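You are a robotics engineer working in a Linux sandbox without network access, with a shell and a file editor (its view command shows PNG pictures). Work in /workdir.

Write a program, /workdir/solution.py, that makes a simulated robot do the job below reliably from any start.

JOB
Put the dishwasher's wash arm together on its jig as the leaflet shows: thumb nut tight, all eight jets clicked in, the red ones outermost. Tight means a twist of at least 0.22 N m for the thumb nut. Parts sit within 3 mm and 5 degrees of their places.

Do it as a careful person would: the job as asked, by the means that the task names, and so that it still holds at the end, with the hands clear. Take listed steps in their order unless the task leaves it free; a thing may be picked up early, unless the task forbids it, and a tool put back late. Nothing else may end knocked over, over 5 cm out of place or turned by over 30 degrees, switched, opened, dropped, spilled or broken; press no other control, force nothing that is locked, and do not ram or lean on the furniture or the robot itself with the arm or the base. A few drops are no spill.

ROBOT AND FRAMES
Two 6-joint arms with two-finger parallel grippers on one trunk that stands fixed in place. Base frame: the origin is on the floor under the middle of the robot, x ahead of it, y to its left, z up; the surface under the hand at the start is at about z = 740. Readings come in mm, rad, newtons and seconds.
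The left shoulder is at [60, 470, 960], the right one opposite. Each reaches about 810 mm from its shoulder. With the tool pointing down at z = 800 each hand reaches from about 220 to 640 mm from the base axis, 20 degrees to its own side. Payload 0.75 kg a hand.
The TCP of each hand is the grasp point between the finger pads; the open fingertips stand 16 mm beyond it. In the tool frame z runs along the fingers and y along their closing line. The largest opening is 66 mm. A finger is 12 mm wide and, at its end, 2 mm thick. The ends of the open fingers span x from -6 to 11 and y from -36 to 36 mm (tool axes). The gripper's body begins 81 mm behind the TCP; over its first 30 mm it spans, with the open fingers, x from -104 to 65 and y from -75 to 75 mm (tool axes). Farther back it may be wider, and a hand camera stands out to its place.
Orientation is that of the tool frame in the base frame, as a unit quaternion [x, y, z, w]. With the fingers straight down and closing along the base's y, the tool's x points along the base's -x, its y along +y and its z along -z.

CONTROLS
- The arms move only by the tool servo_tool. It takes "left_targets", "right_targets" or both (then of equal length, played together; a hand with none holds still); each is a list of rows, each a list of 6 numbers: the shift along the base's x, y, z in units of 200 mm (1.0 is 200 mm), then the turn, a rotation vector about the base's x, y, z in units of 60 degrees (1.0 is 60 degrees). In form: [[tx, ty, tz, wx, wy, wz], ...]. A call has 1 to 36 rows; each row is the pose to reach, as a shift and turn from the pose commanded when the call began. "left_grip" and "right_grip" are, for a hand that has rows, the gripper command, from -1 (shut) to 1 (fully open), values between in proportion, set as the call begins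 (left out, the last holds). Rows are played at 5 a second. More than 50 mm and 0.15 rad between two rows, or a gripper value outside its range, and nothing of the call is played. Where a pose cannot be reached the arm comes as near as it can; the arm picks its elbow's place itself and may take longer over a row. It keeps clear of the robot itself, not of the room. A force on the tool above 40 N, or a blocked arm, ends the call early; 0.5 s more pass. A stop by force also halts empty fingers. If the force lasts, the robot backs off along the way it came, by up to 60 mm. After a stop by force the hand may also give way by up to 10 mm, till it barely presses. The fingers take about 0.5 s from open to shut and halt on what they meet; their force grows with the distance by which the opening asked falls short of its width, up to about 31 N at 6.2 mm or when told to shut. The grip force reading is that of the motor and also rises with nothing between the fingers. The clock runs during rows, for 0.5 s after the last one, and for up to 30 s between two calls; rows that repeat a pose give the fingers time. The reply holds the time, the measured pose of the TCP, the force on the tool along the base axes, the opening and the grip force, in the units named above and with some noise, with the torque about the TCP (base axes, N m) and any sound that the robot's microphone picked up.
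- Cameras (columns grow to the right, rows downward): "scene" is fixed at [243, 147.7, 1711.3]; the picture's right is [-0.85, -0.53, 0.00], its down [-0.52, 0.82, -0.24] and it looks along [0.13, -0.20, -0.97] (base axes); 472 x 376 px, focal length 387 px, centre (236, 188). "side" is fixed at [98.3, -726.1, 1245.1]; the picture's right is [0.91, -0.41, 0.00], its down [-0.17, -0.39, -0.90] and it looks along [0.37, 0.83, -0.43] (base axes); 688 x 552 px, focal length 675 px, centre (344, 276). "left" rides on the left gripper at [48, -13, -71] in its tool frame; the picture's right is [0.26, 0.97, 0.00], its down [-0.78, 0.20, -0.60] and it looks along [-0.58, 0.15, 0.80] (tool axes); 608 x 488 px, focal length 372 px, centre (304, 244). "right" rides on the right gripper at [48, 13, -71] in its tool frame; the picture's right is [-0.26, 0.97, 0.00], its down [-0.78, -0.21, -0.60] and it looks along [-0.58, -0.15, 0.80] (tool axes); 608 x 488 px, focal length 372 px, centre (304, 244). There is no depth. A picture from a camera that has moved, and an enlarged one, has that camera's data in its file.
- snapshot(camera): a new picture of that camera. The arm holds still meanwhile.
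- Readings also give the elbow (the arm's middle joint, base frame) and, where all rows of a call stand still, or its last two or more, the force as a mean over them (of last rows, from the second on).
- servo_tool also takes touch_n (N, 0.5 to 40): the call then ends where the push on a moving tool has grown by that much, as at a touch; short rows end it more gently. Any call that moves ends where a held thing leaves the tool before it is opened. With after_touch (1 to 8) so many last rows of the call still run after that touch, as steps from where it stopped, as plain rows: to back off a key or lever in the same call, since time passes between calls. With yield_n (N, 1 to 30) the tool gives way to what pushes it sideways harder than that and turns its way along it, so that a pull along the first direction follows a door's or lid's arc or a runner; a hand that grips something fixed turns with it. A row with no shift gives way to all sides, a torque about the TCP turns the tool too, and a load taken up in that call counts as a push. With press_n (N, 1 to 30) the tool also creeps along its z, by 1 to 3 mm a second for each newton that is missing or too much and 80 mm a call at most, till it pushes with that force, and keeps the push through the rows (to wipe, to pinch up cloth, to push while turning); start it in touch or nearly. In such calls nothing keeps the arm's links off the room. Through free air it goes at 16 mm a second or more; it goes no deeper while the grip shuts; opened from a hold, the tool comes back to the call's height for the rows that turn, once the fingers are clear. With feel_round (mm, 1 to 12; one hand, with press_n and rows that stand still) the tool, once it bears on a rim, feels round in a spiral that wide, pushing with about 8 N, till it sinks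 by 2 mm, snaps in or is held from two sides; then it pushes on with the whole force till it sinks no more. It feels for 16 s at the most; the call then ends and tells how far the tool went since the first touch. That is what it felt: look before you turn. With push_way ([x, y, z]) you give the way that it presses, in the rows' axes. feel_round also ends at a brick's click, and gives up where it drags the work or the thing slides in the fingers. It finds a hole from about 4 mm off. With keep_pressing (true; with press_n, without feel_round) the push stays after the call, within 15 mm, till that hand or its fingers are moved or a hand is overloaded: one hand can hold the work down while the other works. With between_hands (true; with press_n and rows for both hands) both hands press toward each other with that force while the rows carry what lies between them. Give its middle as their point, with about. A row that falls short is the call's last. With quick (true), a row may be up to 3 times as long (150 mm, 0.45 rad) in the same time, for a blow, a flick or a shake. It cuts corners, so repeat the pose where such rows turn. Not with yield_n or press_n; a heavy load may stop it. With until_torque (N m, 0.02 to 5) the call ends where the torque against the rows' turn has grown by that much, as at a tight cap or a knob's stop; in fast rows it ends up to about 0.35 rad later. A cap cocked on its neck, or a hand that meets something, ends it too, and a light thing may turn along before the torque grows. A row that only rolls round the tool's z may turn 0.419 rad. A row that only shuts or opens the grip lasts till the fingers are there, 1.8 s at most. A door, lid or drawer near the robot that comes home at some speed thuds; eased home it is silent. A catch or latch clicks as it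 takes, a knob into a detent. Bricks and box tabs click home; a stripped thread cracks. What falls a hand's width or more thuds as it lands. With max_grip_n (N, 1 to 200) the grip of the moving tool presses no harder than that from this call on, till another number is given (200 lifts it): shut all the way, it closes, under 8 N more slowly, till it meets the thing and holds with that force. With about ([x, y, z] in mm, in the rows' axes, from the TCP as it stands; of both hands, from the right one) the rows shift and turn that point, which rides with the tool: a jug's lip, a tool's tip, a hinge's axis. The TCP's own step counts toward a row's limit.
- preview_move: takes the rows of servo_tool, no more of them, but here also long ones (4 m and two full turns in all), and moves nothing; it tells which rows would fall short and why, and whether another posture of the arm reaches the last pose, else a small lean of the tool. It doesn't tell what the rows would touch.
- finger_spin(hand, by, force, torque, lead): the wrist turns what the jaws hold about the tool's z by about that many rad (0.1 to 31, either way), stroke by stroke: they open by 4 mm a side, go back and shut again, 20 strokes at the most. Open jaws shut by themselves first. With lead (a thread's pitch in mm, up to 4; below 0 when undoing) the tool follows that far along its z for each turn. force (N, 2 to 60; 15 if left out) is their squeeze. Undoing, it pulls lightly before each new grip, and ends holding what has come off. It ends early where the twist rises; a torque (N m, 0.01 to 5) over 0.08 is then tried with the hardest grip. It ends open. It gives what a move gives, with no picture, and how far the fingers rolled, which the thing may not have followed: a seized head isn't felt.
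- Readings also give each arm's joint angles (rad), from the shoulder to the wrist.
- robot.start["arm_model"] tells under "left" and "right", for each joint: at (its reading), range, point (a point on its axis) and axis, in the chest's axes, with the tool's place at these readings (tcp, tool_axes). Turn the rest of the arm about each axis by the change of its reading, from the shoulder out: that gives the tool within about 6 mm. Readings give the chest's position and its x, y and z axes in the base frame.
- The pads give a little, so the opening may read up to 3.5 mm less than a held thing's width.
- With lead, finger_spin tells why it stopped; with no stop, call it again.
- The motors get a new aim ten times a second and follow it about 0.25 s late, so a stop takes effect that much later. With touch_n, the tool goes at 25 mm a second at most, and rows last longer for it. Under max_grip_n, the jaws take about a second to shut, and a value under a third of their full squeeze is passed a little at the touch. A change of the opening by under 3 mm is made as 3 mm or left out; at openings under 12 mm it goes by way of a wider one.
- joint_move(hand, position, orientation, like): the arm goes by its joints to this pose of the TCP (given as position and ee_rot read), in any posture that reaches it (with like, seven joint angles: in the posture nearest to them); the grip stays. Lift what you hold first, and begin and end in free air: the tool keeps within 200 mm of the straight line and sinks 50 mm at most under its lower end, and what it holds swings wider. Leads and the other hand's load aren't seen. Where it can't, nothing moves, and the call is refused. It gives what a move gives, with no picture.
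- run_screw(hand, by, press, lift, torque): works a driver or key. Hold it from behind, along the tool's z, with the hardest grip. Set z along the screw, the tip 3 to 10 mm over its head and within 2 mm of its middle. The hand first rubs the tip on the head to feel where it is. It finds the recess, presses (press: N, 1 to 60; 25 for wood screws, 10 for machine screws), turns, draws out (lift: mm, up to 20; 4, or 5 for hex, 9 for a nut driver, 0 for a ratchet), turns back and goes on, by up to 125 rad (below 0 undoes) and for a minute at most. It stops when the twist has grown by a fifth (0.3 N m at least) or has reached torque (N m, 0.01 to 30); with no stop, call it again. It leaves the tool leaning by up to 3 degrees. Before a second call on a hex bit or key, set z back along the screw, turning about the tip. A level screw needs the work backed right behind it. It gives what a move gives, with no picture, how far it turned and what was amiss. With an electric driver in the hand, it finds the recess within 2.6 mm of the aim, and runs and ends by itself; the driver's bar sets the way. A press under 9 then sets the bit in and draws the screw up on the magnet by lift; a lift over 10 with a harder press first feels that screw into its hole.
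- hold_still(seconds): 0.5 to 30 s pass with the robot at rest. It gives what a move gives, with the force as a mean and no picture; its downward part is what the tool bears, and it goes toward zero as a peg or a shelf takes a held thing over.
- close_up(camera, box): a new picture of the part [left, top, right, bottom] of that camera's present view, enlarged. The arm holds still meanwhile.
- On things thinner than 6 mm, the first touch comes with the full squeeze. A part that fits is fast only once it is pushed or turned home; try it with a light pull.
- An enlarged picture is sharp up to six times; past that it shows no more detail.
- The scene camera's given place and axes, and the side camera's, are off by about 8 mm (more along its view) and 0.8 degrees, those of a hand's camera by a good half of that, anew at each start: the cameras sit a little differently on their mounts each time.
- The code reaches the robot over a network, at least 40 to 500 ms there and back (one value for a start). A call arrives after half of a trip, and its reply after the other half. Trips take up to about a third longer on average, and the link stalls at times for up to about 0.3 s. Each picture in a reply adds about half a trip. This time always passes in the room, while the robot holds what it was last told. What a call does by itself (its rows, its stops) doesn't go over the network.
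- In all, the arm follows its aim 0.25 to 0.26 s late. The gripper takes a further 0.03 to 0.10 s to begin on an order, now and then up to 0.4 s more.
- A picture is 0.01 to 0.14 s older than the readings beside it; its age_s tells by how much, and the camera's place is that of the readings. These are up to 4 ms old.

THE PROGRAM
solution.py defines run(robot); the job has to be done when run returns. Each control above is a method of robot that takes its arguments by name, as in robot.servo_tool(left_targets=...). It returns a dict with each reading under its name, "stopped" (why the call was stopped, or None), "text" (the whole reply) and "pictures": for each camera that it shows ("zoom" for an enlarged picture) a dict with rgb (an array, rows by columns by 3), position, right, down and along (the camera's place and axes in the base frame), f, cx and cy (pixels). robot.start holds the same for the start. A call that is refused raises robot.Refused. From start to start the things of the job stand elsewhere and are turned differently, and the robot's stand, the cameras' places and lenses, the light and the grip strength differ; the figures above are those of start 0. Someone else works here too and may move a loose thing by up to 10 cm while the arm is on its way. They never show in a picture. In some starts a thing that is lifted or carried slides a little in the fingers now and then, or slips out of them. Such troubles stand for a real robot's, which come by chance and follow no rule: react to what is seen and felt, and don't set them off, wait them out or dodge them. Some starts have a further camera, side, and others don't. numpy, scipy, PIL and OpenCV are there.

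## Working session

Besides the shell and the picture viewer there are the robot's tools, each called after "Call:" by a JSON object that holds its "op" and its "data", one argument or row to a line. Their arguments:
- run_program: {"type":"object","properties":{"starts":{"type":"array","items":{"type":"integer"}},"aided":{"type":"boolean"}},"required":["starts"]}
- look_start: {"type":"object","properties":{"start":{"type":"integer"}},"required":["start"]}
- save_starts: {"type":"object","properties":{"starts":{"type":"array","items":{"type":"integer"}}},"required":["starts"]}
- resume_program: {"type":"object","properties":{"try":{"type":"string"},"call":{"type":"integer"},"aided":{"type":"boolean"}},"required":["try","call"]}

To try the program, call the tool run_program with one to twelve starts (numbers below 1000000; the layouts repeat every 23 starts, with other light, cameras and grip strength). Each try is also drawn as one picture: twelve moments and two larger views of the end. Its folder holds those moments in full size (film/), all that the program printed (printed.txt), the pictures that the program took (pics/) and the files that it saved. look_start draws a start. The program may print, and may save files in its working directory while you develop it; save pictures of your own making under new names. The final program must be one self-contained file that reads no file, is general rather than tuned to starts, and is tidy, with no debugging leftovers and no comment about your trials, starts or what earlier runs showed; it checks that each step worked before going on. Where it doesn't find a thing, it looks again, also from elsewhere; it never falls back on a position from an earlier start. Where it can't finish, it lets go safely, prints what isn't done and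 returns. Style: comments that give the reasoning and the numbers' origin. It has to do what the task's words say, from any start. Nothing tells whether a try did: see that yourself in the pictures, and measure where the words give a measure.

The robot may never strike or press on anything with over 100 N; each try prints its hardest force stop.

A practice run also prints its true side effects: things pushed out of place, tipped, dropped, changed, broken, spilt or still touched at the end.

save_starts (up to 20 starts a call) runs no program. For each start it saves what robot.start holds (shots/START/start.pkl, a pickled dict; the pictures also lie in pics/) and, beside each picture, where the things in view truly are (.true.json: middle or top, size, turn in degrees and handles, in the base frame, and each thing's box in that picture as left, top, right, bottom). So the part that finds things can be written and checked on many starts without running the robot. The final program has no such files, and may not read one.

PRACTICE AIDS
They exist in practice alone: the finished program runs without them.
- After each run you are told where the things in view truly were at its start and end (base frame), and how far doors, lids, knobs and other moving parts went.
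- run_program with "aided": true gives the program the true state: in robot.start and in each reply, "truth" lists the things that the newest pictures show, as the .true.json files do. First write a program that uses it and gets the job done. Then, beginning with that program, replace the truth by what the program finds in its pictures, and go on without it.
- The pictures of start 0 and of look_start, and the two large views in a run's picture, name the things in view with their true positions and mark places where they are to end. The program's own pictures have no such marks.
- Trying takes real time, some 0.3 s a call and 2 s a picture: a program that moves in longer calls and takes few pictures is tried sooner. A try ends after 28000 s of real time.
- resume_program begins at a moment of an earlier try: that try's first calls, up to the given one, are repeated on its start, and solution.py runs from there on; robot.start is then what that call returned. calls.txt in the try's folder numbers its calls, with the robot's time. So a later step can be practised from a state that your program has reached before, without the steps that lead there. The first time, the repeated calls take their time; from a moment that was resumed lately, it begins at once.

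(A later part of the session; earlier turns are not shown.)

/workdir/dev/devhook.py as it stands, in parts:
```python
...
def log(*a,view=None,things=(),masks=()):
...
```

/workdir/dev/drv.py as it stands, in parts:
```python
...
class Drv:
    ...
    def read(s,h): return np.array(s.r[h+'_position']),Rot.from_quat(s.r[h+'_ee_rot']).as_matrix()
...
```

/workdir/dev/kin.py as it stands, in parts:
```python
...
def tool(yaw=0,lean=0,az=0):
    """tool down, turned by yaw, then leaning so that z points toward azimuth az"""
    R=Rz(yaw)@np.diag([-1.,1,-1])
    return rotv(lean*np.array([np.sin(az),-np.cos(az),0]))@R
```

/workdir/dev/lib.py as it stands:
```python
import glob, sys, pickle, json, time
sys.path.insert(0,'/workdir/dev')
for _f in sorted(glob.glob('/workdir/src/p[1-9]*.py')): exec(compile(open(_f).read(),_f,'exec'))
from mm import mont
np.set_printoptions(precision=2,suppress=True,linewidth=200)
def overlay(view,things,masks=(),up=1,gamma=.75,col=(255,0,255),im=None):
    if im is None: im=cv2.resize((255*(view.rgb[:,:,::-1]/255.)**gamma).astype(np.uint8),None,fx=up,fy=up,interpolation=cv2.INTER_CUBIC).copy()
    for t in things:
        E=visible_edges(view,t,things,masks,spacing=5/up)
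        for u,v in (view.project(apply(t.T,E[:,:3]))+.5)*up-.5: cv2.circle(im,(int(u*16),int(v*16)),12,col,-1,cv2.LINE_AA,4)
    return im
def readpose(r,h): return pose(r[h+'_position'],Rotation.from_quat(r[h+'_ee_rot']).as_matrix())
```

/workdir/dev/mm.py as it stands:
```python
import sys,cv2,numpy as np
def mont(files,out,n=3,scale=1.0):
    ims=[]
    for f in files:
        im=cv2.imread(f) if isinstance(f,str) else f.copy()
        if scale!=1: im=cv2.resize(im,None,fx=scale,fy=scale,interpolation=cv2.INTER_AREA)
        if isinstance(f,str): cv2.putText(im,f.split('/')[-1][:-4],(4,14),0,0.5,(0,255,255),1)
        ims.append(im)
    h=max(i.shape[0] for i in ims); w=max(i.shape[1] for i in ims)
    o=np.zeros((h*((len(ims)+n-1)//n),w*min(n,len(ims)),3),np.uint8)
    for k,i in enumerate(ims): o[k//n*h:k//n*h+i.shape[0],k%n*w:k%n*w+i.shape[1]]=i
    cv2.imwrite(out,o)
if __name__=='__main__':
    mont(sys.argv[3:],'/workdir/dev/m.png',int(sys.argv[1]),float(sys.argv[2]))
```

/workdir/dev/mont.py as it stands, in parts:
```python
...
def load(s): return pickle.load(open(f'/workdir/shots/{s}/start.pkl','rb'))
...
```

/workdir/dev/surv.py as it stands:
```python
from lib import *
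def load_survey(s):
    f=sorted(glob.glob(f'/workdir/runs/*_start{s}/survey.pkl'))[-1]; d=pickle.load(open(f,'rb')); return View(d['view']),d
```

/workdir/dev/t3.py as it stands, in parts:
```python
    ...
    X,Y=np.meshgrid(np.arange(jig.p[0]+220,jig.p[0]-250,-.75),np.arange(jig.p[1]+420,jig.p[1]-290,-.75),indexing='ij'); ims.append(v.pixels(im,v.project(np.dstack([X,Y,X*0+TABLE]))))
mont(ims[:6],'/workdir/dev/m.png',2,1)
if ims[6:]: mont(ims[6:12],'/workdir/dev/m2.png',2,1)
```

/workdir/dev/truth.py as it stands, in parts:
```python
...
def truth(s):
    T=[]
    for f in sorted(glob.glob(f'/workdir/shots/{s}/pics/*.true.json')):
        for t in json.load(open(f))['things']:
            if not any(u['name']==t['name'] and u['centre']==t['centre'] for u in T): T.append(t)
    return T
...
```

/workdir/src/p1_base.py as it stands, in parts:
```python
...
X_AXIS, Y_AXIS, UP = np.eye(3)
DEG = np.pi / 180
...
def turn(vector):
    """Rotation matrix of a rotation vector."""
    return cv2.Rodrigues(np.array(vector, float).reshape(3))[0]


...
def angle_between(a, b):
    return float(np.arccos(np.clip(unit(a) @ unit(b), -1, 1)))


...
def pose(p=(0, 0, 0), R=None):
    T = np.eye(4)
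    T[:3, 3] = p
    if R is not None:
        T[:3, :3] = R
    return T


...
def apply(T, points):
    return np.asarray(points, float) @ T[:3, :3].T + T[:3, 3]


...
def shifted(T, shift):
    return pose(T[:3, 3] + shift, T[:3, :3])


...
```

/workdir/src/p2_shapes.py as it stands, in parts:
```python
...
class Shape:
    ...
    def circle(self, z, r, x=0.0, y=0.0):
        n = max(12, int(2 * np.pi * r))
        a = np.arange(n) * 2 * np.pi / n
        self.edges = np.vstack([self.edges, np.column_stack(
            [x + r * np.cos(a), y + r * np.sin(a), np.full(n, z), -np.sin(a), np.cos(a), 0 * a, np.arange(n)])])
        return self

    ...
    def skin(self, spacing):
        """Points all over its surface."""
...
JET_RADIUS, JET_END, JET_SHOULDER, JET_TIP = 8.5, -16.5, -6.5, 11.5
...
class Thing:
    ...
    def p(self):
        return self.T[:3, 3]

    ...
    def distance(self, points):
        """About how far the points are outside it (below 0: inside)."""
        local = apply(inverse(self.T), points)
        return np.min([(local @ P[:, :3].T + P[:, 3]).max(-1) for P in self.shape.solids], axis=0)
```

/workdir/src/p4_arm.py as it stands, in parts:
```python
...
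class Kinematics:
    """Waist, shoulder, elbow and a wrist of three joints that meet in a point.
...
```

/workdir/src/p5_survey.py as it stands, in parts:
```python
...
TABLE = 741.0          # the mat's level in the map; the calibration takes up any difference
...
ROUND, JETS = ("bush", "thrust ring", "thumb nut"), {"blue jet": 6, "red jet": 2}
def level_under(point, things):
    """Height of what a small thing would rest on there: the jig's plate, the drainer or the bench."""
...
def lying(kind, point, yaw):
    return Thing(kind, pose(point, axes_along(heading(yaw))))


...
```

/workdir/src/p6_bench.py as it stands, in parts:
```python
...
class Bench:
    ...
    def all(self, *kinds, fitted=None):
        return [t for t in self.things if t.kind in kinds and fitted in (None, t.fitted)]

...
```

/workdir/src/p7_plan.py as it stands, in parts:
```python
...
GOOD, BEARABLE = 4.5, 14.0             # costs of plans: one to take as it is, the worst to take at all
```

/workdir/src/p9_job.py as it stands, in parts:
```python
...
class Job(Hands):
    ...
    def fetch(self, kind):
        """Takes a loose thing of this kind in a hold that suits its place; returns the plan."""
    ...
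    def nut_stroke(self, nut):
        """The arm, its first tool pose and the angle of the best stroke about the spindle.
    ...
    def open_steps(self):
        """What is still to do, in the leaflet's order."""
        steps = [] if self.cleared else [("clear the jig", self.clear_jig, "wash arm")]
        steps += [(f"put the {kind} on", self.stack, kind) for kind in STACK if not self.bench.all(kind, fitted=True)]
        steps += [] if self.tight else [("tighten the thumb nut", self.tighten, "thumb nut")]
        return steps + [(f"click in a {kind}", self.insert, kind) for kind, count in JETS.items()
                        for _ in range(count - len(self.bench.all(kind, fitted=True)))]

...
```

```bash
cd /workdir; grep -n -E 'stroke|turned|gripped|TROUBLE|TEXT|CHECKPOINT|reach ' runs/023_start2/log.txt | sed 's/  */ /g; s/\[ /[/g; s/ \]/]/g' | awk '/stroke/{f=1} f' | head -50 | cut -c1-190
```

```text
301: 573 stroke right 2.01 20.00
311: 587 reach 8 [0.19 -0.67 0.01 0.04 -0.07 -0.15]
312: 589 gripped 33.30 19.80 F [-4.3 -3.9 -0.8] M [0.06 -0.07 -0.03] lead [5. -56. 93. -15. -84. -5.]
313: 593 turned 1.90 [0. 0. 8.85] [-2.24 -0.05 -1.55] F [-9. -11.9 5.3] M [-0.14 0. 0.05] lead [4. 24. -84. -0. 66. 6.]
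318: 600 reach 4 [-0.2 0.11 -1.26 -0.09 0.07 0.15]
319: 601 gripped 33.30 19.40 F [4.4 4.9 -0.7] M [0. 0.2 0.05] lead [6. -77. 20. -12. -16. 6.]
320: 606 turned 1.94 [0. 0. 8.38] [-0.98 -0.36 2.04] F [-7.7 -10.2 0.8] M [-0.01 0. 0.08] lead [5. -7. -128. 6. 120. -26.]
325: 614 reach 4 [0.94 1.01 -0.93 -0.03 0.02 0.1]
326: 616 gripped 33.30 19.80 F [-1.1 -0.1 -6.4] M [0.1 -0.09 -0.04] lead [6. -57. -105. -17. 84. 35.]
327: 622 turned 1.99 [0. 0. 7.91] [2.3 -0.92 1.84] F [-4.8 -7.7 -0.3] M [-0.07 0.03 0.07] lead [5. -4. -200. 17. 200. -56.]
334: 632 reach 6 [0.73 0.07 0.61 0.17 -0.5 -0.09]
335: 634 gripped 33.30 19.50 F [0.3 0.7 5.7] M [-0.12 0.06 0.08] lead [8. -90. -3. -41. 41. 29.]
336: 639 turned 1.97 [0. 0. 7.44] [-0.77 -0.04 -1.29] F [-6.8 -6.2 -0.3] M [0. 0.01 0.07] lead [-4. -11. -171. 11. 186. -54.]
340: 646 reach 3 [0.8 0.68 0.34 -0.05 -0.57 -0.43]
341: 647 gripped 32.50 22.10 F [6.2 5.5 -0.6] M [-0.02 0.02 0.02] lead [13. -106. -55. -34. 74. 35.]
342: 654 turned 1.98 [0. 0. 6.97] [-2.27 -0.42 0.42] F [-5. -6.5 -0.5] M [0.02 0.06 0.09] lead [-1. -22. -200. 21. 200. -82.]
347: 662 reach 4 [-1.07 0.08 -0.99 -0.34 0.01 0.05]
348: 664 gripped 32.80 19.90 F [-6.1 -4.6 -2.3] M [0.09 -0.03 -0.01] lead [8. -32. -182. -24. 147. 39.]
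349: 669 TEXT servo_tool stopped in row 17 (right hand): the held thing left the tool; the commanded pose is now the measured one
350: 669 turned 1.66 [0. 0. 6.57] [8.52 8.17 8.41] F [3. 5.4 4.] M [-0.17 0.07 0.] lead [0. 0. 0. 0. 0. 0.]
358: 679 reach 7 [0.93 -0.94 0.76 0.3 -0.24 0.06]
359: 681 gripped 33.00 19.20 F [4.8 2.4 9.] M [-0.1 0.06 -0.03] lead [20. -76. 102. -26. -127. -20.]
360: 687 turned 1.86 [0. 0. 6.13] [-2.85 -1.9 -2.28] F [-3.1 -7.1 2.] M [-0.21 -0.05 0.04] lead [38. 96. -200. -40. 200. -4.]
361: 691 TEXT servo_tool right hand out of reach, approached as far as the arm can: row 15 (row 15: joint 2 at its end (1 is at the shoulder); short by 1.0 mm and 0.105 rad)
370: 697 reach 8 [-0.03 0.49 0.72 -0.1 0.13 -0.04]
371: 700 gripped 33.00 19.60 F [4.3 0.7 7.8] M [-0.13 0.03 0.02] lead [18. -46. 65. -36. -20. -186.]
372: 705 turned 1.92 [0. 0. 5.67] [-4.05 0.43 -4.01] F [-8.9 -8.8 4.9] M [0.15 0. 0.06] lead [-6. -18. -1. 29. 24. -200.]
380: 713 reach 7 [0.35 -0.43 1.17 0.2 -0.19 -0.28]
381: 715 gripped 33.30 19.70 F [6.5 5.6 1.1] M [-0.05 0.08 0.02] lead [14. -87. 26. -38. 10. -162.]
382: 720 turned 1.95 [0. 0. 5.2] [-0.56 0.45 0.13] F [-10.5 -13.1 0.] M [0.12 0.02 0.05] lead [-5. -46. -69. 33. 87. -200.]
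387: 727 reach 4 [0.71 0.28 0.01 0.09 -0.07 0.17]
388: 729 gripped 33.30 19.50 F [1.1 0.3 0.] M [0.01 -0.08 -0.02] lead [15. -42. -97. -38. 113. -110.]
389: 734 turned 2.00 [0. 0. 4.72] [3.3 0.02 0.08] F [-5.5 -8.5 -0.5] M [-0.08 -0.02 0.05] lead [-4. -44. -118. 46. 139. -200.]
392: 739 reach 2 [-0.21 0.05 -1.05 -1.13 0.01 -0.42]
393: 741 gripped 32.50 19.40 F [-6.8 -5. -0.1] M [0.07 -0.09 -0.04] lead [15. -26. -149. -42. 153. -71.]
394: 746 turned 2.02 [0. 0. 4.24] [3.74 0.18 -0.73] F [-8.7 -10.8 2.2] M [-0.11 -0.03 0.1] lead [-5. -39. -149. 46. 165. -194.]
398: 751 reach 3 [-0.22 -0.79 -1.6 -0.27 0.32 0.05]
399: 753 gripped 33.00 19.70 F [-5.3 -4.5 -0.3] M [0.12 0.01 -0.06] lead [14. 10. -200. -36. 200. -39.]
400: 761 turned 2.05 [0. 0. 3.75] [12.97 -1.3 -8.81] F [-0.8 -6.6 1.8] M [-0.02 -0.01 0.08] lead [1. -76. -82. 69. 140. -162.]
404: 766 reach 3 [1.22 2.39 -0.54 -0.25 0.34 -0.04]
405: 768 gripped 33.30 19.60 F [-4.2 -5.6 -0.4] M [0.14 -0.23 -0.07] lead [15. 22. -176. -37. 191. -11.]
406: 773 turned 2.04 [0. 0. 3.27] [4.62 0.57 -5.48] F [-3.7 -4.5 0.4] M [0.17 0. 0.08] lead [-16. -108. 39. 68. 36. -110.]
411: 779 reach 4 [0.48 1.9 -1.72 0.08 -0.01 0.39]
412: 781 gripped 32.50 19.70 F [-1.2 -1.6 0.6] M [0.17 -0.2 -0.03] lead [15. 50. -192. -38. 199. 2.]
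413: 790 turned 2.05 [0. 0. 2.78] [2.02 -2.37 -10.61] F [-10.4 -12.9 0.5] M [0.13 0.12 0.1] lead [-21. -200. 200. 72. -124. -33.]
423: 800 reach 9 [1.6 0.46 -0.6 0.16 -0.07 -0.04]
424: 803 gripped 33.00 19.50 F [0.7 -1.8 1.9] M [-0.06 -0.1 0.03] lead [0. 195. -191. -4. 200. 103.]
425: 809 TEXT servo_tool right hand out of reach, approached as far as the arm can: row 15 (row 15: joint 2 at its end (1 is at the shoulder); short by 0.0 mm and 0.017 rad)
426: 811 TEXT servo_tool right hand out of reach, approached as far as the arm can: row 1 (row 1: joint 2 at its end (1 is at the shoulder); short by 1.0 mm and 0.105 rad)
427: 811 turned 1.35 [0. 0. 2.46] [7.54 7.53 -6.05] F [-2.6 -1.2 0.1] M [0.32 0.12 0.08] lead [-7. -58. 200. 13. -86. 200.]
```

```bash
cd /workdir; cat > dev/an4.py <<'E'
import re,glob,numpy as np
np.set_printoptions(precision=0,suppress=True,linewidth=200)
for d in sorted(glob.glob('runs/02[13]_*')):
    L=[];first=None
    for i,l in enumerate(open(d+'/log.txt')):
        if 'stroke' in l or 'stopped' in l or 'out of reach' in l: break
        if l[5:].strip().startswith('r '):
            m=re.findall(r'\[([^\]]*)\]',l); L.append([float(x) for x in m[2].split()])
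    L=np.array(L); print(d,len(L),L.min(0),L.max(0))
E
python dev/an4.py; grep -n -E 'TEXT|CHECKPOINT' runs/023_start2/log.txt | head -20 | cut -c1-200; python - <<'E'
import pickle
s=pickle.load(open('/workdir/shots/0/start.pkl','rb'))
print(s['arm_model']['right']['range'])
E
```

```text
9:  60  CHECKPOINT stock call 50 clock 71.90
123: 272  CHECKPOINT DONE clear the jig call 191 clock 319.50
135: 300  CHECKPOINT bush over call 207 clock 352.50
163: 330  CHECKPOINT DONE put the bush on call 234 clock 379.20
178: 359  CHECKPOINT wash arm over call 254 clock 418.70
229: 440  CHECKPOINT DONE put the wash arm on call 311 clock 494.90
242: 472  CHECKPOINT thrust ring over call 328 clock 528.90
265: 498  CHECKPOINT DONE put the thrust ring on call 350 clock 550.50
278: 548  CHECKPOINT thumb nut over call 370 clock 601.20
300: 572  CHECKPOINT DONE put the thumb nut on call 391 clock 621.00
349: 669     TEXT servo_tool stopped in row 17 (right hand): the held thing left the tool; the commanded pose is now the measured one
361: 691     TEXT servo_tool right hand out of reach, approached as far as the arm can: row 15 (row 15: joint 2 at its end (1 is at the shoulder); short by 1.0 mm and 0.105 rad)
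425: 809     TEXT servo_tool right hand out of reach, approached as far as the arm can: row 15 (row 15: joint 2 at its end (1 is at the shoulder); short by 0.0 mm and 0.017 rad)
426: 811     TEXT servo_tool right hand out of reach, approached as far as the arm can: row 1 (row 1: joint 2 at its end (1 is at the shoulder); short by 1.0 mm and 0.105 rad)
441: 837     TEXT servo_tool stopped in row 13 (right hand): the held thing left the tool; the commanded pose is now the measured one
462: 887     TEXT servo_tool stopped in row 13 (right hand): the torque grew by the amount asked; the commanded pose is now the measured one
468: 902  CHECKPOINT DONE tighten the thumb nut call 578 clock 963.60
486: 931  CHECKPOINT blue jet over call 599 clock 997.90
512: 967     TEXT servo_tool heard: snap
515: 982  CHECKPOINT DONE click in a blue jet call 626 clock 1024.10
[[-3.05433, 3.05433], [-1.81514, 1.22173], [0.0, 0.0], [0.03491, 3.10669], [-3.05433, 3.05433], [-1.8326, 2.19911], [-3.05433, 3.05433]]Traceback (most recent call last):
  File "/workdir/dev/an4.py", line 9, in <module>
    L=np.array(L); print(d,len(L),L.min(0),L.max(0))
                                  ~~~~~^^^
    return umr_minimum(a, axis, None, out, keepdims, initial, where)
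ValueError: zero-size array to reduction operation minimum which has no identity
```

```bash
cd /workdir; cat > dev/an4.py <<'E'
import re,glob,numpy as np
np.set_printoptions(precision=0,suppress=True,linewidth=200)
for d in sorted(glob.glob('runs/02[13]_*')):
    L=[];first=None
    for i,l in enumerate(open(d+'/log.txt')):
        if 'stroke' in l or 'stopped' in l or 'out of reach' in l: break
        if 'lower 0' in l or l[5:].strip().startswith('r '):
            m=re.findall(r'\[([^\]]*)\]',l); L.append([float(x) for x in m[-1 if 'lower' in l else 2].split()])
    if L: L=np.array(L); print(d,len(L),L.min(0),L.max(0))
E
python dev/an4.py; dev/L 023_start2 136 229 | grep -v 'look\| r ' | cut -c1-150 | awk 'NR%2==0'
```

```text
runs/021_start0 39 [-12.  -0. -20.  13. -27. -40.] [ -2.  20.  12.  44.  -1. -12.]
runs/021_start1 84 [  3.  -9.   6. -28. -50.   9.] [ 19.  14.  30. -11. -19.  29.]
runs/021_start2 24 [ -3. -61.   4. -62. -82. -12.] [ 13.  13.  59.   2. -22.  65.]
runs/021_start3 34 [-10.  -4. -26.   8.  -2. -42.] [ -3.  29. -15.  40.  20.  -8.]
runs/023_start1 70 [  2. -27.  -7. -50. -49.  14.] [ 12.  19.  35. -15.  -3.  51.]
runs/023_start2 109 [ -13.  -65.  -33.  -56.  -73. -119.] [ 15.  36.  56. 114.  12.  54.]
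runs/023_start3 80 [-14. -41. -39. -53. -59. -61.] [12. 24. 28. 55. 16. 57.]
runs/023_start4 17 [-17.   1. -21. -12. -58. -39.] [  1.  66.  27.  34. -14.  12.]
 301 line up [4.29 0.76 3.1 -2.97 -1.81 -0.04]
 304 line up [2.22 -2.45 7.99 -1.07 -0.37 -0.01]
 306 lower 0 off [-0.15 0.97 61.85] tilt 0.2 F [0.4 -1.3 -2.] M [-0.03 -0.14 -0.01] lead [4. -63. 56. -5. -71. -6.]
 308 lower 0 off [0.06 0.21 59.78] tilt 0.3 F [-0.8 1.3 -0.1] M [-0.02 0. -0.01] lead [3. -35. 47. -3. -64. -3.]
 310 lower 0 off [0.8 -0.65 61.1] tilt 0.5 F [-3.7 3.2 0.2] M [-0.06 0. 0.] lead [0. -28. 52. -1. -70. -1.]
 312 lower 0 off [0.38 -0.46 58.92] tilt 0.4 F [2. -2.6 0.1] M [0.07 0.08 0.03] lead [1. -25. 45. -5. -58. -2.]
 314 press off [-0.43 0.02 51.84] tilt 0.3 F [-3. 4.1 -0.4] M [0.06 0.01 0.04] lead [1. -30. 64. -2. -84. -5.]
 317 press off [0.05 -0.33 36.95] tilt 0.6 F [1.7 -1.4 1.4] M [0.12 0.05 0.04] lead [1. -12. 46. -3. -67. -1.]
 320 press off [0.03 -0.2 10.97] tilt 0.3 F [1. -0.8 1.2] M [0.08 0.06 0.04] lead [4. -13. 45. -2. -63. -8.]
 322 press off [-0.07 -0.12 2.56] tilt 0.3 F [-1.4 1.1 1.4] M [-0.16 -0.07 0.04] lead [4. -11. 40. -4. -57. -1.]
 324 press off [-0.15 -0.18 -0.08] tilt 0.3 F [-1.3 0.1 4.1] M [-0.04 0.05 -0.01] lead [6. -9. 41. -8. -60. 6.]
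 326 eased off [-0.04 -0.19 -0.17] tilt 0.2 F [-3. 4.2 2.1] M [-0.07 0.01 -0.01] lead [4. -16. 32. -1. -57. -2.]
 330 CHECKPOINT DONE put the bush on call 234 clock 379.20
 344 locate wash arm 0.94 362 []
 351 reach 6 [-0.61 0.24 -0.08 0.08 0.06 0.09]
 356 #044 held wash arm [0.74, 0.63, 0.63, 0.26, 0.52] [-0.59 0.51 0.97 -1. 0.28 -0.76]
 360 #046 held wash arm [0.74, 0.55, 0.66, 0.2, 0.31] [-0.3 0.09 0.17 -0.13 -0.25 -0.05]
 363 #048 held wash arm [0.74, 0.56, 0.67, 0.13, 0.33] [-0.02 0.02 0.02 -0.06 -0.03 -0.02]
 367 #050 held wash arm [0.75] [0.02 0.01 -0.01 -0.01 0. 0.]
 368 lower 0 off [-0.04 0.01 46.07] tilt 0.8 F [1. -0.7 -0.3] M [0.06 0.1 -0.02] lead [4. 1. 13. -49. -34. 47.]
 369 lower 0 off [-0.48 -0.6 37.39] tilt 0.7 F [0.4 -1.2 -0.5] M [0.1 0.09 -0.07] lead [6. 3. 8. -52. -29. 54.]
 372 lower 0 off [-0.69 -1.02 30.2] tilt 0.8 F [1.3 0.3 -0.8] M [0.09 0.1 -0.04] lead [11. 6. 3. -51. -25. 51.]
 374 lower 0 off [-0.12 0.24 24.52] tilt 0.5 F [-0.7 2.2 -1.5] M [0.01 0.09 -0.03] lead [11. 4. 2. -48. -24. 49.]
 376 lower 0 off [0.5 -0.16 24.07] tilt 0.7 F [-2.6 0.7 2.4] M [0.09 0.07 -0.02] lead [10. 10. 1. -49. -27. 48.]
 379 press off [0.36 -0.36 21.85] tilt 0.8 F [-3.6 2.9 5.3] M [0.13 0.2 -0.05] lead [9. 15. 1. -42. -27. 46.]
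 382 press off [-0.09 0.14 16.06] tilt 0.2 F [-3.2 0.3 12.6] M [-0.21 -0.08 0.05] lead [8. 32. 18. -38. -15. 40.]
 385 press off [-1.09 1.64 10.1] tilt 0.8 F [4. -3.6 16.4] M [-0.17 -0.01 -0.06] lead [8. 47. 28. -43. -14. 50.]
 387 press off [-0.87 1.32 7.09] tilt 0.7 F [2.7 -3.1 15.9] M [-0.06 -0.07 0.] lead [8. 49. 32. -41. -23. 50.]
 391 eased off [-0.42 0.49 4.53] tilt 0.4 F [-2.4 3. 6.4] M [0.11 0.22 -0.07] lead [10. 13. 16. -54. -29. 58.]
 396 TROUBLE put the wash arm on the wash arm is stuck over its place
 416 close 0.84 435
 424 gripped 30.40 33.10
 426 press off [-0.22 0.84 5.28] tilt 1.8 F [1.3 1. 7.5] M [-0.07 -0.01 0.] lead [-14. 4. 9. 40. -13. -40.]
 430 press off [-0.2 -0.45 3.02] tilt 0.7 F [2.4 4.9 10.6] M [0.24 -0.15 -0.05] lead [-12. 29. 10. 31. -4. -37.]
 434 eased off [-0.16 -0.77 0.93] tilt 0.6 F [1.4 0.9 6.] M [-0.03 0.13 0.11] lead [-10. 18. -1. 39. -7. -32.]
 440 CHECKPOINT DONE put the wash arm on call 311 clock 494.90
```

```bash
cd /workdir; for r in 023_start1 023_start2 023_start3 021_start0; do echo == $r; dev/L $r | awk '/wash arm over/{f=1} /DONE put the wash/{f=0} f' | grep 'press\|eased\|TROUB\|in place' | sed 's/lead.*//' | cut -c5-120; done
```

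```text
== 023_start1
 press off [0.29 -0.68 21.86] tilt 0.2 F [1.7 -2. 6.4] M [0.03 0.02 -0.03] 
 press off [-0.07 -0.5 20.16] tilt 0.1 F [2.2 -1.9 10.] M [-0.03 0.04 0.01] 
 press off [-0.31 1.78 15.89] tilt 0.2 F [2.3 -1.1 13.2] M [-0.05 -0.06 0.02] 
 press off [-0.22 1.79 15.8] tilt 0.2 F [3.2 -2.2 16.1] M [0. 0.06 0.01] 
 press off [-0.2 1.68 15.4] tilt 0.2 F [1.7 0. 16.1] M [-0.07 0.07 0.02] 
 press off [-0.28 1.79 12.78] tilt 0.3 F [-0.3 -0.1 17.7] M [-0.04 0.08 0.01] 
 eased off [-0.39 1.68 12.68] tilt 0.4 F [-2.8 2.3 6.6] M [-0.16 -0.05 0.09] 
 #026 in place wash arm 0.56 [-0.63 0.81 21.47] 0.43
 TROUBLE put the wash arm on the wash arm is stuck over its place
 TROUBLE put the wash arm on the wash arm isn't where it was
 #028 in place wash arm 0.74 [0.44 0.25 11.05] 2.74
 press off [0.01 1.43 15.4] tilt 4.2 F [-5.1 2.6 -0.2] M [-0.09 -0.01 0.] 
 press off [0.6 0.96 14.68] tilt 2.9 F [-6. 6. 4.9] M [-0.08 0.03 -0.01] 
 press off [0.47 0.24 13.99] tilt 1.7 F [-4.2 2.5 9.4] M [-0.12 0. 0.03] 
 press off [-0.56 0.8 9.76] tilt 0.7 F [-0.5 0.3 11.6] M [-0.16 -0.07 0.02] 
 press off [-0.62 0.87 7.13] tilt 0.3 F [2. -1.8 13.8] M [-0.22 -0.21 -0.05] 
 press off [-0.51 0.67 4.88] tilt 0.4 F [2.8 -1. 15.2] M [-0.16 -0.25 0.1] 
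 press off [-0.45 0.61 2.87] tilt 0.3 F [6. -4.8 13.7] M [-0.07 -0.1 -0.06] 
 press off [-0.45 0.62 1.39] tilt 0.4 F [5.3 -4.1 16.2] M [0.04 -0.14 0.01] 
 eased off [-0.33 0.52 0.88] tilt 0.4 F [-4.7 2.7 6.9] M [-0.02 -0.05 0.] 
 #032 in place wash arm 0.79 [-0.27 0.08 1.89] 1.30
== 023_start2
 press off [0.36 -0.36 21.85] tilt 0.8 F [-3.6 2.9 5.3] M [0.13 0.2 -0.05] 
 press off [0.34 -0.24 19.45] tilt 0.5 F [-2. 1. 8.8] M [-0.12 0.04 -0.02] 
 press off [-0.09 0.14 16.06] tilt 0.2 F [-3.2 0.3 12.6] M [-0.21 -0.08 0.05] 
 press off [-0.71 0.82 12.26] tilt 0.5 F [2. -2. 13.1] M [-0.23 -0.23 0.07] 
 press off [-1.09 1.64 10.1] tilt 0.8 F [4. -3.6 16.4] M [-0.17 -0.01 -0.06] 
 press off [-1.01 1.58 9.23] tilt 0.8 F [2.3 -1.5 15.8] M [-0.09 -0.11 0.04] 
 press off [-0.87 1.32 7.09] tilt 0.7 F [2.7 -3.1 15.9] M [-0.06 -0.07 0.] 
 press off [-0.53 0.89 4.83] tilt 0.6 F [2.6 -2.7 19.5] M [-0.07 0.02 -0.01] 
 eased off [-0.42 0.49 4.53] tilt 0.4 F [-2.4 3. 6.4] M [0.11 0.22 -0.07] 
 #051 in place wash arm 0.74 [-0.34 -0.65 5.62] 1.97
 TROUBLE put the wash arm on the wash arm is stuck over its place
 press off [-0.22 0.84 5.28] tilt 1.8 F [1.3 1. 7.5] M [-0.07 -0.01 0.] 
 press off [-0.03 -0.02 4.03] tilt 1.0 F [4.6 6.6 10.5] M [0.1 -0.06 0.04] 
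 press off [-0.2 -0.45 3.02] tilt 0.7 F [2.4 4.9 10.6] M [0.24 -0.15 -0.05] 
 press off [-0.15 -0.77 1.02] tilt 0.6 F [3. 4.2 11.3] M [0.23 -0.23 -0.02] 
 eased off [-0.16 -0.77 0.93] tilt 0.6 F [1.4 0.9 6.] M [-0.03 0.13 0.11] 
 #055 in place wash arm 0.82 [-0.45 -0.79 1.05] 0.46
== 023_start3
 press off [1.16 0.26 20.94] tilt 0.5 F [1.4 -0.4 -2.1] M [0.05 0.04 0.03] 
 press off [-0.87 0.78 13.02] tilt 0.4 F [-1.3 0.4 -0.8] M [0.09 0.09 0.08] 
 press off [-0.42 0.55 7.] tilt 0.3 F [-0.3 0.2 -1.8] M [0.05 0.06 0.04] 
 press off [0.78 0.08 5.74] tilt 0.1 F [-0.7 0.6 1.2] M [0.14 0.11 0.18] 
 press off [1.08 -0.29 5.52] tilt 0.3 F [-2.6 2.2 3.3] M [0.08 0.15 0.08] 
 press off [1.15 -0.87 5.05] tilt 0.6 F [-3.9 3.2 5.2] M [0.09 0.15 0.02] 
 press off [1.1 -0.91 3.03] tilt 0.7 F [0. -0.9 8.5] M [-0.08 -0.02 0.05] 
 press off [0.18 -0. 1.14] tilt 0.2 F [4.2 -2.2 10.4] M [-0.12 -0.15 0.01] 
 eased off [-0.12 -0.01 1.05] tilt 0.1 F [0. -0.7 4.] M [-0.02 0.08 -0.04] 
 #033 in place wash arm 0.95 [-0.27 0.5 0.68] 0.67
== 021_start0
 #033 in place wash arm 0.85 [0.49 0.76 1.31]
```

```bash
cd /workdir; cat dev/t4.py dev/truth.py; ls shots | tr '\n' ' '; cat > dev/an5.py <<'E'
exec(open('/workdir/dev/lib.py').read())
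for s in range(12):
    m=pickle.load(open(f'/workdir/dev/map{s}.pkl','rb'))
    print(s,type(m), m if s==0 and not isinstance(m,(list,tuple,dict)) else '')
    break
print(str(m)[:600])
E
python dev/an5.py
```

```text
from surv import *
class R: pass
def desc(p):
    if not p: return 'NONE'
    f=lambda s:'%.1f l%d g%d'%(s.cost,angle_between(s.tool[:3,2],-UP)/DEG,s.gap-p.hold.width)
    return '%s[%.1f: %s > %s]'%(p.arm.hand[0],p.cost,f(p.pick),f(p.place))
for s in map(int,sys.argv[1:]):
    K,area=pickle.load(open(f'/workdir/dev/map{s}.pkl','rb')); B=Bench(None); B.area=area; B.things=[Thing(k,T) for k,T in K]
    r=R(); r.start=pickle.load(open(f'/workdir/shots/{s}/start.pkl','rb')); arms=[Arm(r,h) for h in('left','right')]
    jig=B.one('jig'); print('==',s,jig.p[:2].round()); t0=time.time()
    for kind,z in(('bush',30),('wash arm',38),('thrust ring',66),('thumb nut',78)):
        t=B.one(kind); g=jig.T@pose([0,0,z]); p=best_plan(B,arms,[t],[g],True,BEARABLE)
        print('  ',kind[:5],desc(p), desc(staging_plan(B,arms,t,[g])) if not p or p.cost>GOOD else '',end='')
        t.T=g
    print(' t %.1f'%(time.time()-t0)); t0=time.time()
    for kind,hs in(('blue jet',BLUE_HOLES),('red jet',RED_HOLES)):
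        gs=[jig.T@pose([x,0,62.5]) for x in hs]
        for t in B.all(kind):
            p=best_plan(B,arms,[t],gs,True,GOOD)
            print('  ','D'+desc(p) if p else 'S'+desc(staging_plan(B,arms,t,gs)),end='')
    print(' t %.1f'%(time.time()-t0))
import json,glob,sys
def truth(s):
    T=[]
    for f in sorted(glob.glob(f'/workdir/shots/{s}/pics/*.true.json')):
        for t in json.load(open(f))['things']:
            if not any(u['name']==t['name'] and u['centre']==t['centre'] for u in T): T.append(t)
    return T
if __name__=='__main__':
    import pickle
    for s in map(int,sys.argv[1:]):
        d=pickle.load(open(f'/workdir/shots/{s}/start.pkl','rb'))
        print('==',s,d['left_position'],d['right_position'],d['chest position'], 'shoulders',d['arm_model']['left']['point'][1],d['arm_model']['right']['point'][1], 'f', [p['f'] for p in d['pictures'].values()])
        for t in sorted(truth(s),key=lambda t:t['name']):
            if any(k in t['name'] for k in ('jet','wash','bush','thrust','thumb','jig','scrap')): print('  ',t['name'],t['centre'],t['size'],t['yaw'],t['tilt'],t['foot_top_z'],{k:v for k,v in t.items() if k not in('name','centre','size','yaw','tilt','foot_top_z','box')})
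0 1 10 11 2 3 4 5 6 7 8 9 0 <class 'tuple'> 
([('mat', array([[  0.01,  -1.  ,   0.  , 451.26],
       [  1.  ,   0.01,   0.  , -82.69],
       [  0.  ,   0.  ,   1.  , 741.  ],
       [  0.  ,   0.  ,   0.  ,   1.  ]])), ('tray', array([[  0.  ,  -1.  ,   0.  , 389.14],
       [  1.  ,   0.  ,   0.  , 276.55],
       [  0.  ,   0.  ,   1.  , 741.  ],
       [  0.  ,   0.  ,   0.  ,   1.  ]])), ('jig', array([[  0.01,  -1.  ,   0.  , 466.56],
       [  1.  ,   0.01,   0.  , -82.04],
       [  0.  ,   0.  ,   1.  , 741.  ],
       [  0.  ,   0.  ,   0.  ,   1.  ]])), ('drainer', array([[  0.01,  -1.  ,   0.  , 343.24],
       [  1.  ,   0
```

```bash
cd /workdir; cat > dev/an5.py <<'E'
exec(open('/workdir/dev/lib.py').read())
im=np.full((4*330,3*500,3),255,np.uint8)
for s in range(12):
    K,area=pickle.load(open(f'/workdir/dev/map{s}.pkl','rb'))
    st=pickle.load(open(f'/workdir/shots/{s}/start.pkl','rb'))
    o=np.array([s%3*500,s//3*330])
    def px(p): return np.round(o+np.column_stack([(420-p[:,1])*.6,(760-p[:,0])*.55+0])).astype(np.int32)
    for k,T in K:
        t=Thing(k,T); col={'blue jet':(255,0,0),'red jet':(0,0,255),'mat':(0,160,0),'thumb nut':(0,160,220),'bush':(200,0,200)}.get(k,(60,60,60))
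        for h in t.shape.hulls: cv2.polylines(im,[cv2.convexHull(px(apply(T,h)))],True,col,1,cv2.LINE_AA)
    for h in('left','right'):
        sh=Kinematics(st,h).shoulder
        for r in(600,700):
            a=np.linspace(-1.6,1.6,200); P=sh+r*np.column_stack([np.cos(a),np.sin(a),0*a]); P=P[(abs(P[:,1])<410)&(P[:,0]>180)&(P[:,0]<760)]
            for u in px(P): cv2.circle(im,tuple(int(v) for v in u),0,(0,0,0),-1)
    cv2.putText(im,str(s),tuple(o+[5,25]),0,.8,(0,0,0),2)
    J=[T for k,T in K if k=='jig'][0]; print(s,J[:2,3].round(),sh.round())
cv2.imwrite('dev/m.png',im)
E
python dev/an5.py
```

```text
0 [467. -82.] [  60. -470.  960.]
1 [482. 133.] [  60. -470.  960.]
2 [470. -20.] [  60. -470.  960.]
3 [527. 104.] [  60. -470.  960.]
4 [420. -74.] [  60. -470.  960.]
5 [531. 127.] [  60. -470.  960.]
6 [516. 109.] [  60. -470.  960.]
7 [511.  84.] [  60. -470.  960.]
8 [527.   1.] [  60. -470.  960.]
9 [467.   7.] [  60. -470.  960.]
10 [475.  36.] [  60. -470.  960.]
11 [476. -70.] [  60. -470.  960.]
```

View /workdir/dev/m.png

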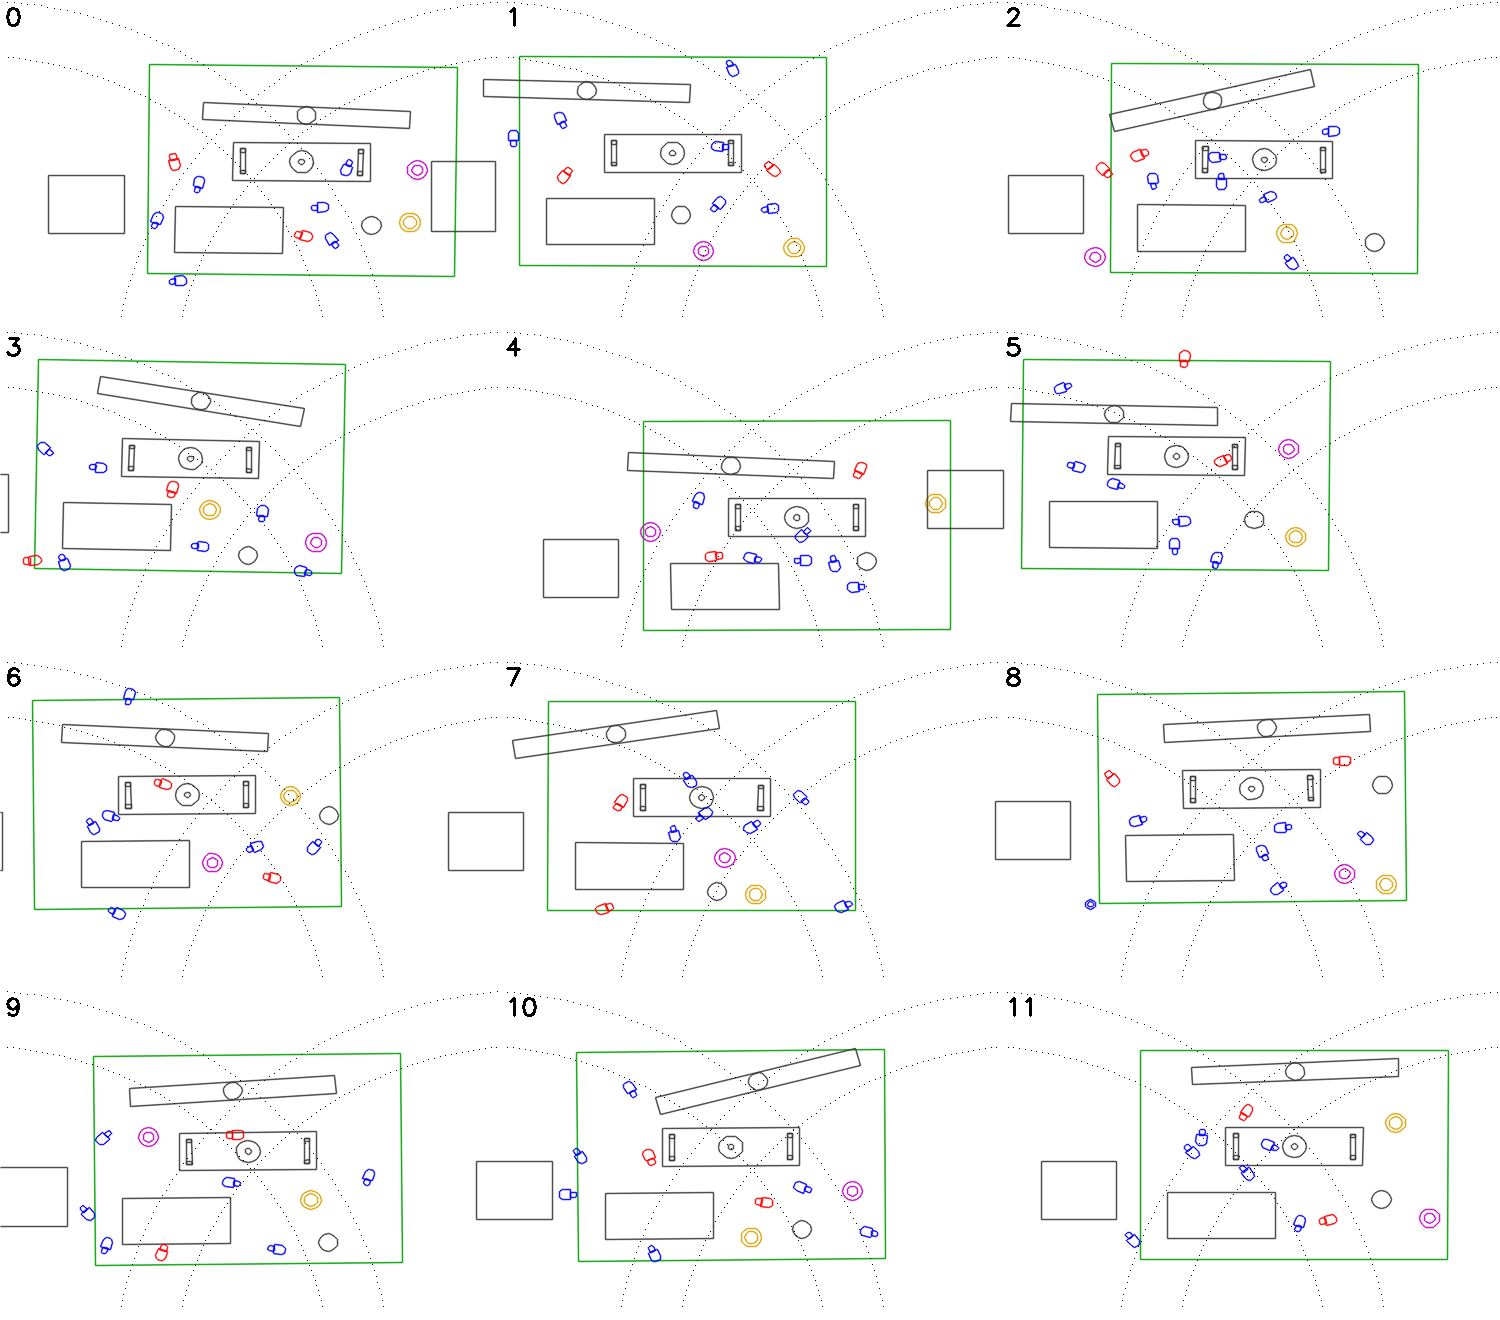

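```bash
cd /workdir; cat > dev/an6.py <<'E'
exec(open('/workdir/dev/lib.py').read())
from truth import truth
for s in range(12):
    K,area=pickle.load(open(f'/workdir/dev/map{s}.pkl','rb'))
    offs=[]
    for t in truth(s):
        if not any(k in t['name'] for k in ('jet','wash','bush','thrust','thumb')): continue
        c=np.array(t['centre']); d=min(np.hypot(c[0]-60,c[1]-470*k) for k in(-1,1))
        k,T=min([x for x in K if x[0] not in('mat','jig')],key=lambda x:np.linalg.norm(x[1][:2,3]-c[:2])); offs.append(T[:2,3]-c[:2])
        if d>640:
            sh=np.array([60,470*np.sign(c[1])]); b=np.arctan2(*(c[:2]-sh)[::-1])
            print(s,t['name'],c,round(d),'axis-bearing',round(((np.arctan2(T[1,2],T[0,2])-b)/DEG+180)%360-180) if 'jet' in k else '')
    print('   map offset',s,np.median(offs,0).round())
E
python dev/an6.py
```

```text
   map offset 0 [ -3. -22.]
1 blue jet [625.  42. 750.] 709 axis-bearing -119
1 wash arm leaflet [795. 116. 873.] 816 axis-bearing -130
   map offset 1 [13. -8.]
2 wash arm [577.  77. 755.] 649 axis-bearing 
   map offset 2 [ 1. -9.]
3 wash arm [625.  74. 755.] 690 axis-bearing 
   map offset 3 [ 6. 16.]
   map offset 4 [ -0. -14.]
5 red jet [698. 128. 750.] 724 axis-bearing 23
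   map offset 5 [ 12. -12.]
6 wash arm [624. 126. 755.] 661 axis-bearing 
6 blue jet [700. 185. 748.] 701 axis-bearing 14
   map offset 6 [-4. 18.]
   map offset 7 [-9. -5.]
8 wash arm [630. -36. 755.] 716 axis-bearing 
   map offset 8 [ 7. 10.]
9 wash arm [580.  15. 755.] 691 axis-bearing 
   map offset 9 [-3. 16.]
10 wash arm [589.  -6. 755.] 704 axis-bearing 
   map offset 10 [ 6. -5.]
11 wash arm [606. -61. 755.] 682 axis-bearing 
11 red jet [532.  21. 750.] 651 axis-bearing 14
   map offset 11 [  6. -11.]
```

```bash
cd /workdir; nproc; cat > dev/sim.py <<'E'
"""offline planner test: python dev/sim.py 0 1 2 (real layouts) or 100 101 (random ones)"""
exec(open('/workdir/dev/lib.py').read())
from multiprocessing import Pool
OFF={0:(-3,-22),1:(13,-8),2:(1,-9),3:(6,16),4:(0,-14),5:(12,-12),6:(-4,18),7:(-9,-5),8:(7,10),9:(-3,16),10:(6,-5),11:(6,-11)}
def desc(p):
    if not p: return 'NONE'
    f=lambda s:'%.1f l%d'%(s.cost,angle_between(s.tool[:3,2],-UP)/DEG)
    return '%s%s%s[%.1f: h%.1f %s>%s]'%(p.thing.kind[:3],p.thing.p[:2].round().astype(int).tolist(),p.arm.hand[0],p.cost,p.hold.cost,f(p.pick),f(p.place))
class R:
    class Refused(Exception): pass
def layout(s):
    if s<12:
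        K,area=pickle.load(open(f'/workdir/dev/map{s}.pkl','rb')); return [Thing(k,T) for k,T in K],area,OFF[s]
    g=np.random.default_rng(s); U=g.uniform
    j=np.array([U(420,530),U(-75,135),TABLE]); Q=turn(90*DEG*UP)
    th=[Thing('mat',pose(j-[16,0,0],Q)),Thing('tray',pose(j+[-77,358,0],Q)),Thing('jig',pose(j,Q)),Thing('drainer',pose(j+[-125,120,0],Q))]
    def free(t,m):
        P=apply(t.T,t.shape.skin(5)); return all(o.distance(P).min()>m for o in th[1:] if not(o.kind=='jig' and t.kind in JETS)) and (t.kind not in JETS or th[2].distance(P[P[:,2]>TABLE+7]).min()>.3)
    def add(f,m):
        while True:
            t=f()
            if free(t,m) and min(np.hypot(t.p[0]-60,t.p[1]-470*k) for k in(-1,1))<(735 if t.kind in JETS else 720): th.append(t); return
    add(lambda:Thing('wash arm',pose(j+[U(75,130),U(-50,150),0],turn(U(75,105)*DEG*UP))),8)
    for k in ROUND: add(lambda:Thing(k,pose(j+[U(-190,40),U(-250,280) if g.random()<.2 else U(-250,0),0])),20)
    def jet(k):
        p=j+[U(-225,190) if g.random()<.3 else U(-200,60),U(-220,290),0]; p[2]=level_under(p,th[2:3])+JET_RADIUS
        return lying(k,p,U(0,7))
    for k,n in JETS.items():
        for _ in range(n): add(lambda:jet(k),5)
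    c=apply(th[0].T,th[0].shape.corners)
    return th,np.column_stack([c.min(0)[:2]-[40,40],c.max(0)[:2]+[45,190]]),(0,0)
class Sim(Job):
    def relay(s,plan):
        s.out.append('~'+desc(plan)); s.worst=max(s.worst,plan.pick.cost+plan.hold.cost); plan.thing.T=plan.place.T
    def pick(s,plan,lift=0):
        s.worst=max(s.worst,plan.pick.cost+plan.hold.cost)
        if plan.cost>GOOD: s.out.append(desc(plan))
    def loose_things(s,kind): return s.bench.all(kind,fitted=False)
    def stack(s,kind):
        p=s.fetch(kind); p.thing.T=shifted(p.place.T,0*UP); p.thing.fitted=True
    def insert(s,kind): s.stack(kind)
    def tighten(s,kind):
        a,f,ang=s.nut_stroke(s.bench.one(kind)); s.tight=True
        if ang<1.8: s.out.append('stroke %.1f'%ang)
def make(s):
    r=R(); r.start=pickle.load(open(f'/workdir/shots/{s%12}/start.pkl','rb')); H=Sim(r); H.out=[]; H.worst=0
    H.bench.things,H.bench.area,off=layout(s)
    for a in H.arms: a.calibration.x[11:13]=off
    return H
def one(s):
    H=make(s); t0=time.time(); res='ok'
    while H.open_steps():
        name,step,kind=H.open_steps()[0]
        try: step(kind)
        except Trouble as e:
            res='FAIL '+str(e)+' '+str([(t.p[:2]-H.bench.one('jig').p[:2]).round().tolist()+[round(min(np.hypot(t.p[0]-60,t.p[1]-470*k) for k in(-1,1)))] for t in H.bench.all(kind,fitted=False)]); break
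    return s,res,H.worst,time.time()-t0,H.out
if __name__=='__main__':
    v='-v' in sys.argv; S=eval(sys.argv[1]); n=0
    for s,res,w,t,out in Pool(4).imap(one,S):
        n+=res=='ok'
        if v or res!='ok' or w>6: print(s,res,'worst %.1f t%d'%(w,t),'detours',sum(o[0]=='~' for o in out),*[o for o in out if v and(o[0]!='~' or float(o.split('[')[2].split(':')[0])>6)],flush=True)
    print('ok',n,'of',len(S))
E
export OMP_NUM_THREADS=1 OPENBLAS_NUM_THREADS=1; time python dev/sim.py 'range(12)' -v
```

```text
2
0 ok worst 4.0 t155 detours 7 ~blu[454, -157]r[6.8: h2.0 2.0 l14>2.8 l0] ~red[464, 130]l[7.2: h0.3 2.3 l31>4.5 l30]
1 FAIL no blue jet can be taken as it lies [[153.0, -100.0, 722]] worst 1.6 t115 detours 4
2 ok worst 5.2 t124 detours 8 ~blu[428, 52]r[6.4: h0.2 3.4 l27>2.8 l15] ~blu[475, 61]l[12.6: h0.2 5.0 l19>7.4 l15] ~red[479, 190]l[7.0: h2.0 0.8 l15>4.2 l30]
3 ok worst 3.7 t74 detours 4 was[631, 86]l[5.5: h1.0 2.7 l35>1.8 l35]
4 FAIL no blue jet can be taken as it lies [[-73.0, 76.0, 549]] worst 12.3 t77 detours 3 ~blu[387, -83]r[15.5: h0.3 11.9 l32>3.3 l30]
5 FAIL no red jet can be taken as it lies [[180.0, -14.0, 742]] worst 3.5 t108 detours 5
6 FAIL no blue jet can be taken as it lies [[181.0, 96.0, 689]] worst 2.8 t111 detours 4 ~red[535, 147]l[7.9: h0.3 2.0 l27>5.5 l30] thr[478, -128]r[4.5: h1.7 1.0 l45>1.9 l45]
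7 ok worst 5.6 t117 detours 9 ~blu[541, 104]l[9.9: h0.2 3.5 l17>6.2 l21] ~blu[481, 79]l[9.6: h2.0 3.6 l15>4.0 l30] ~red[503, 219]l[8.7: h0.0 1.5 l15>7.2 l0]
8 FAIL no wash arm can be taken as it lies [[111.0, -25.0, 729]] worst 1.7 t10 detours 1
9 ok worst 18.9 t157 detours 8 ~red[497, 27]l[22.4: h0.3 18.6 l26>3.6 l30] was[577, 33]l[5.1: h1.3 2.7 l40>1.1 l40]
10 ok worst 4.1 t91 detours 6 was[595, -9]r[6.0: h1.7 2.5 l45>1.9 l45] ~blu[582, 204]l[6.6: h0.0 1.6 l14>5.0 l15]
11 FAIL no red jet can be taken as it lies [[64.0, 80.0, 665]] worst 3.9 t115 detours 6 ~blu[479, -27]l[9.6: h0.0 3.9 l14>5.7 l15] was[613, -71]r[4.9: h1.0 2.4 l35>1.5 l35] ~blu[306, 199]l[6.3: h0.3 1.8 l32>4.1 l30]
ok 6 of 12
real	5m53.098s
user	8m24.322s
sys	0m1.063s
```

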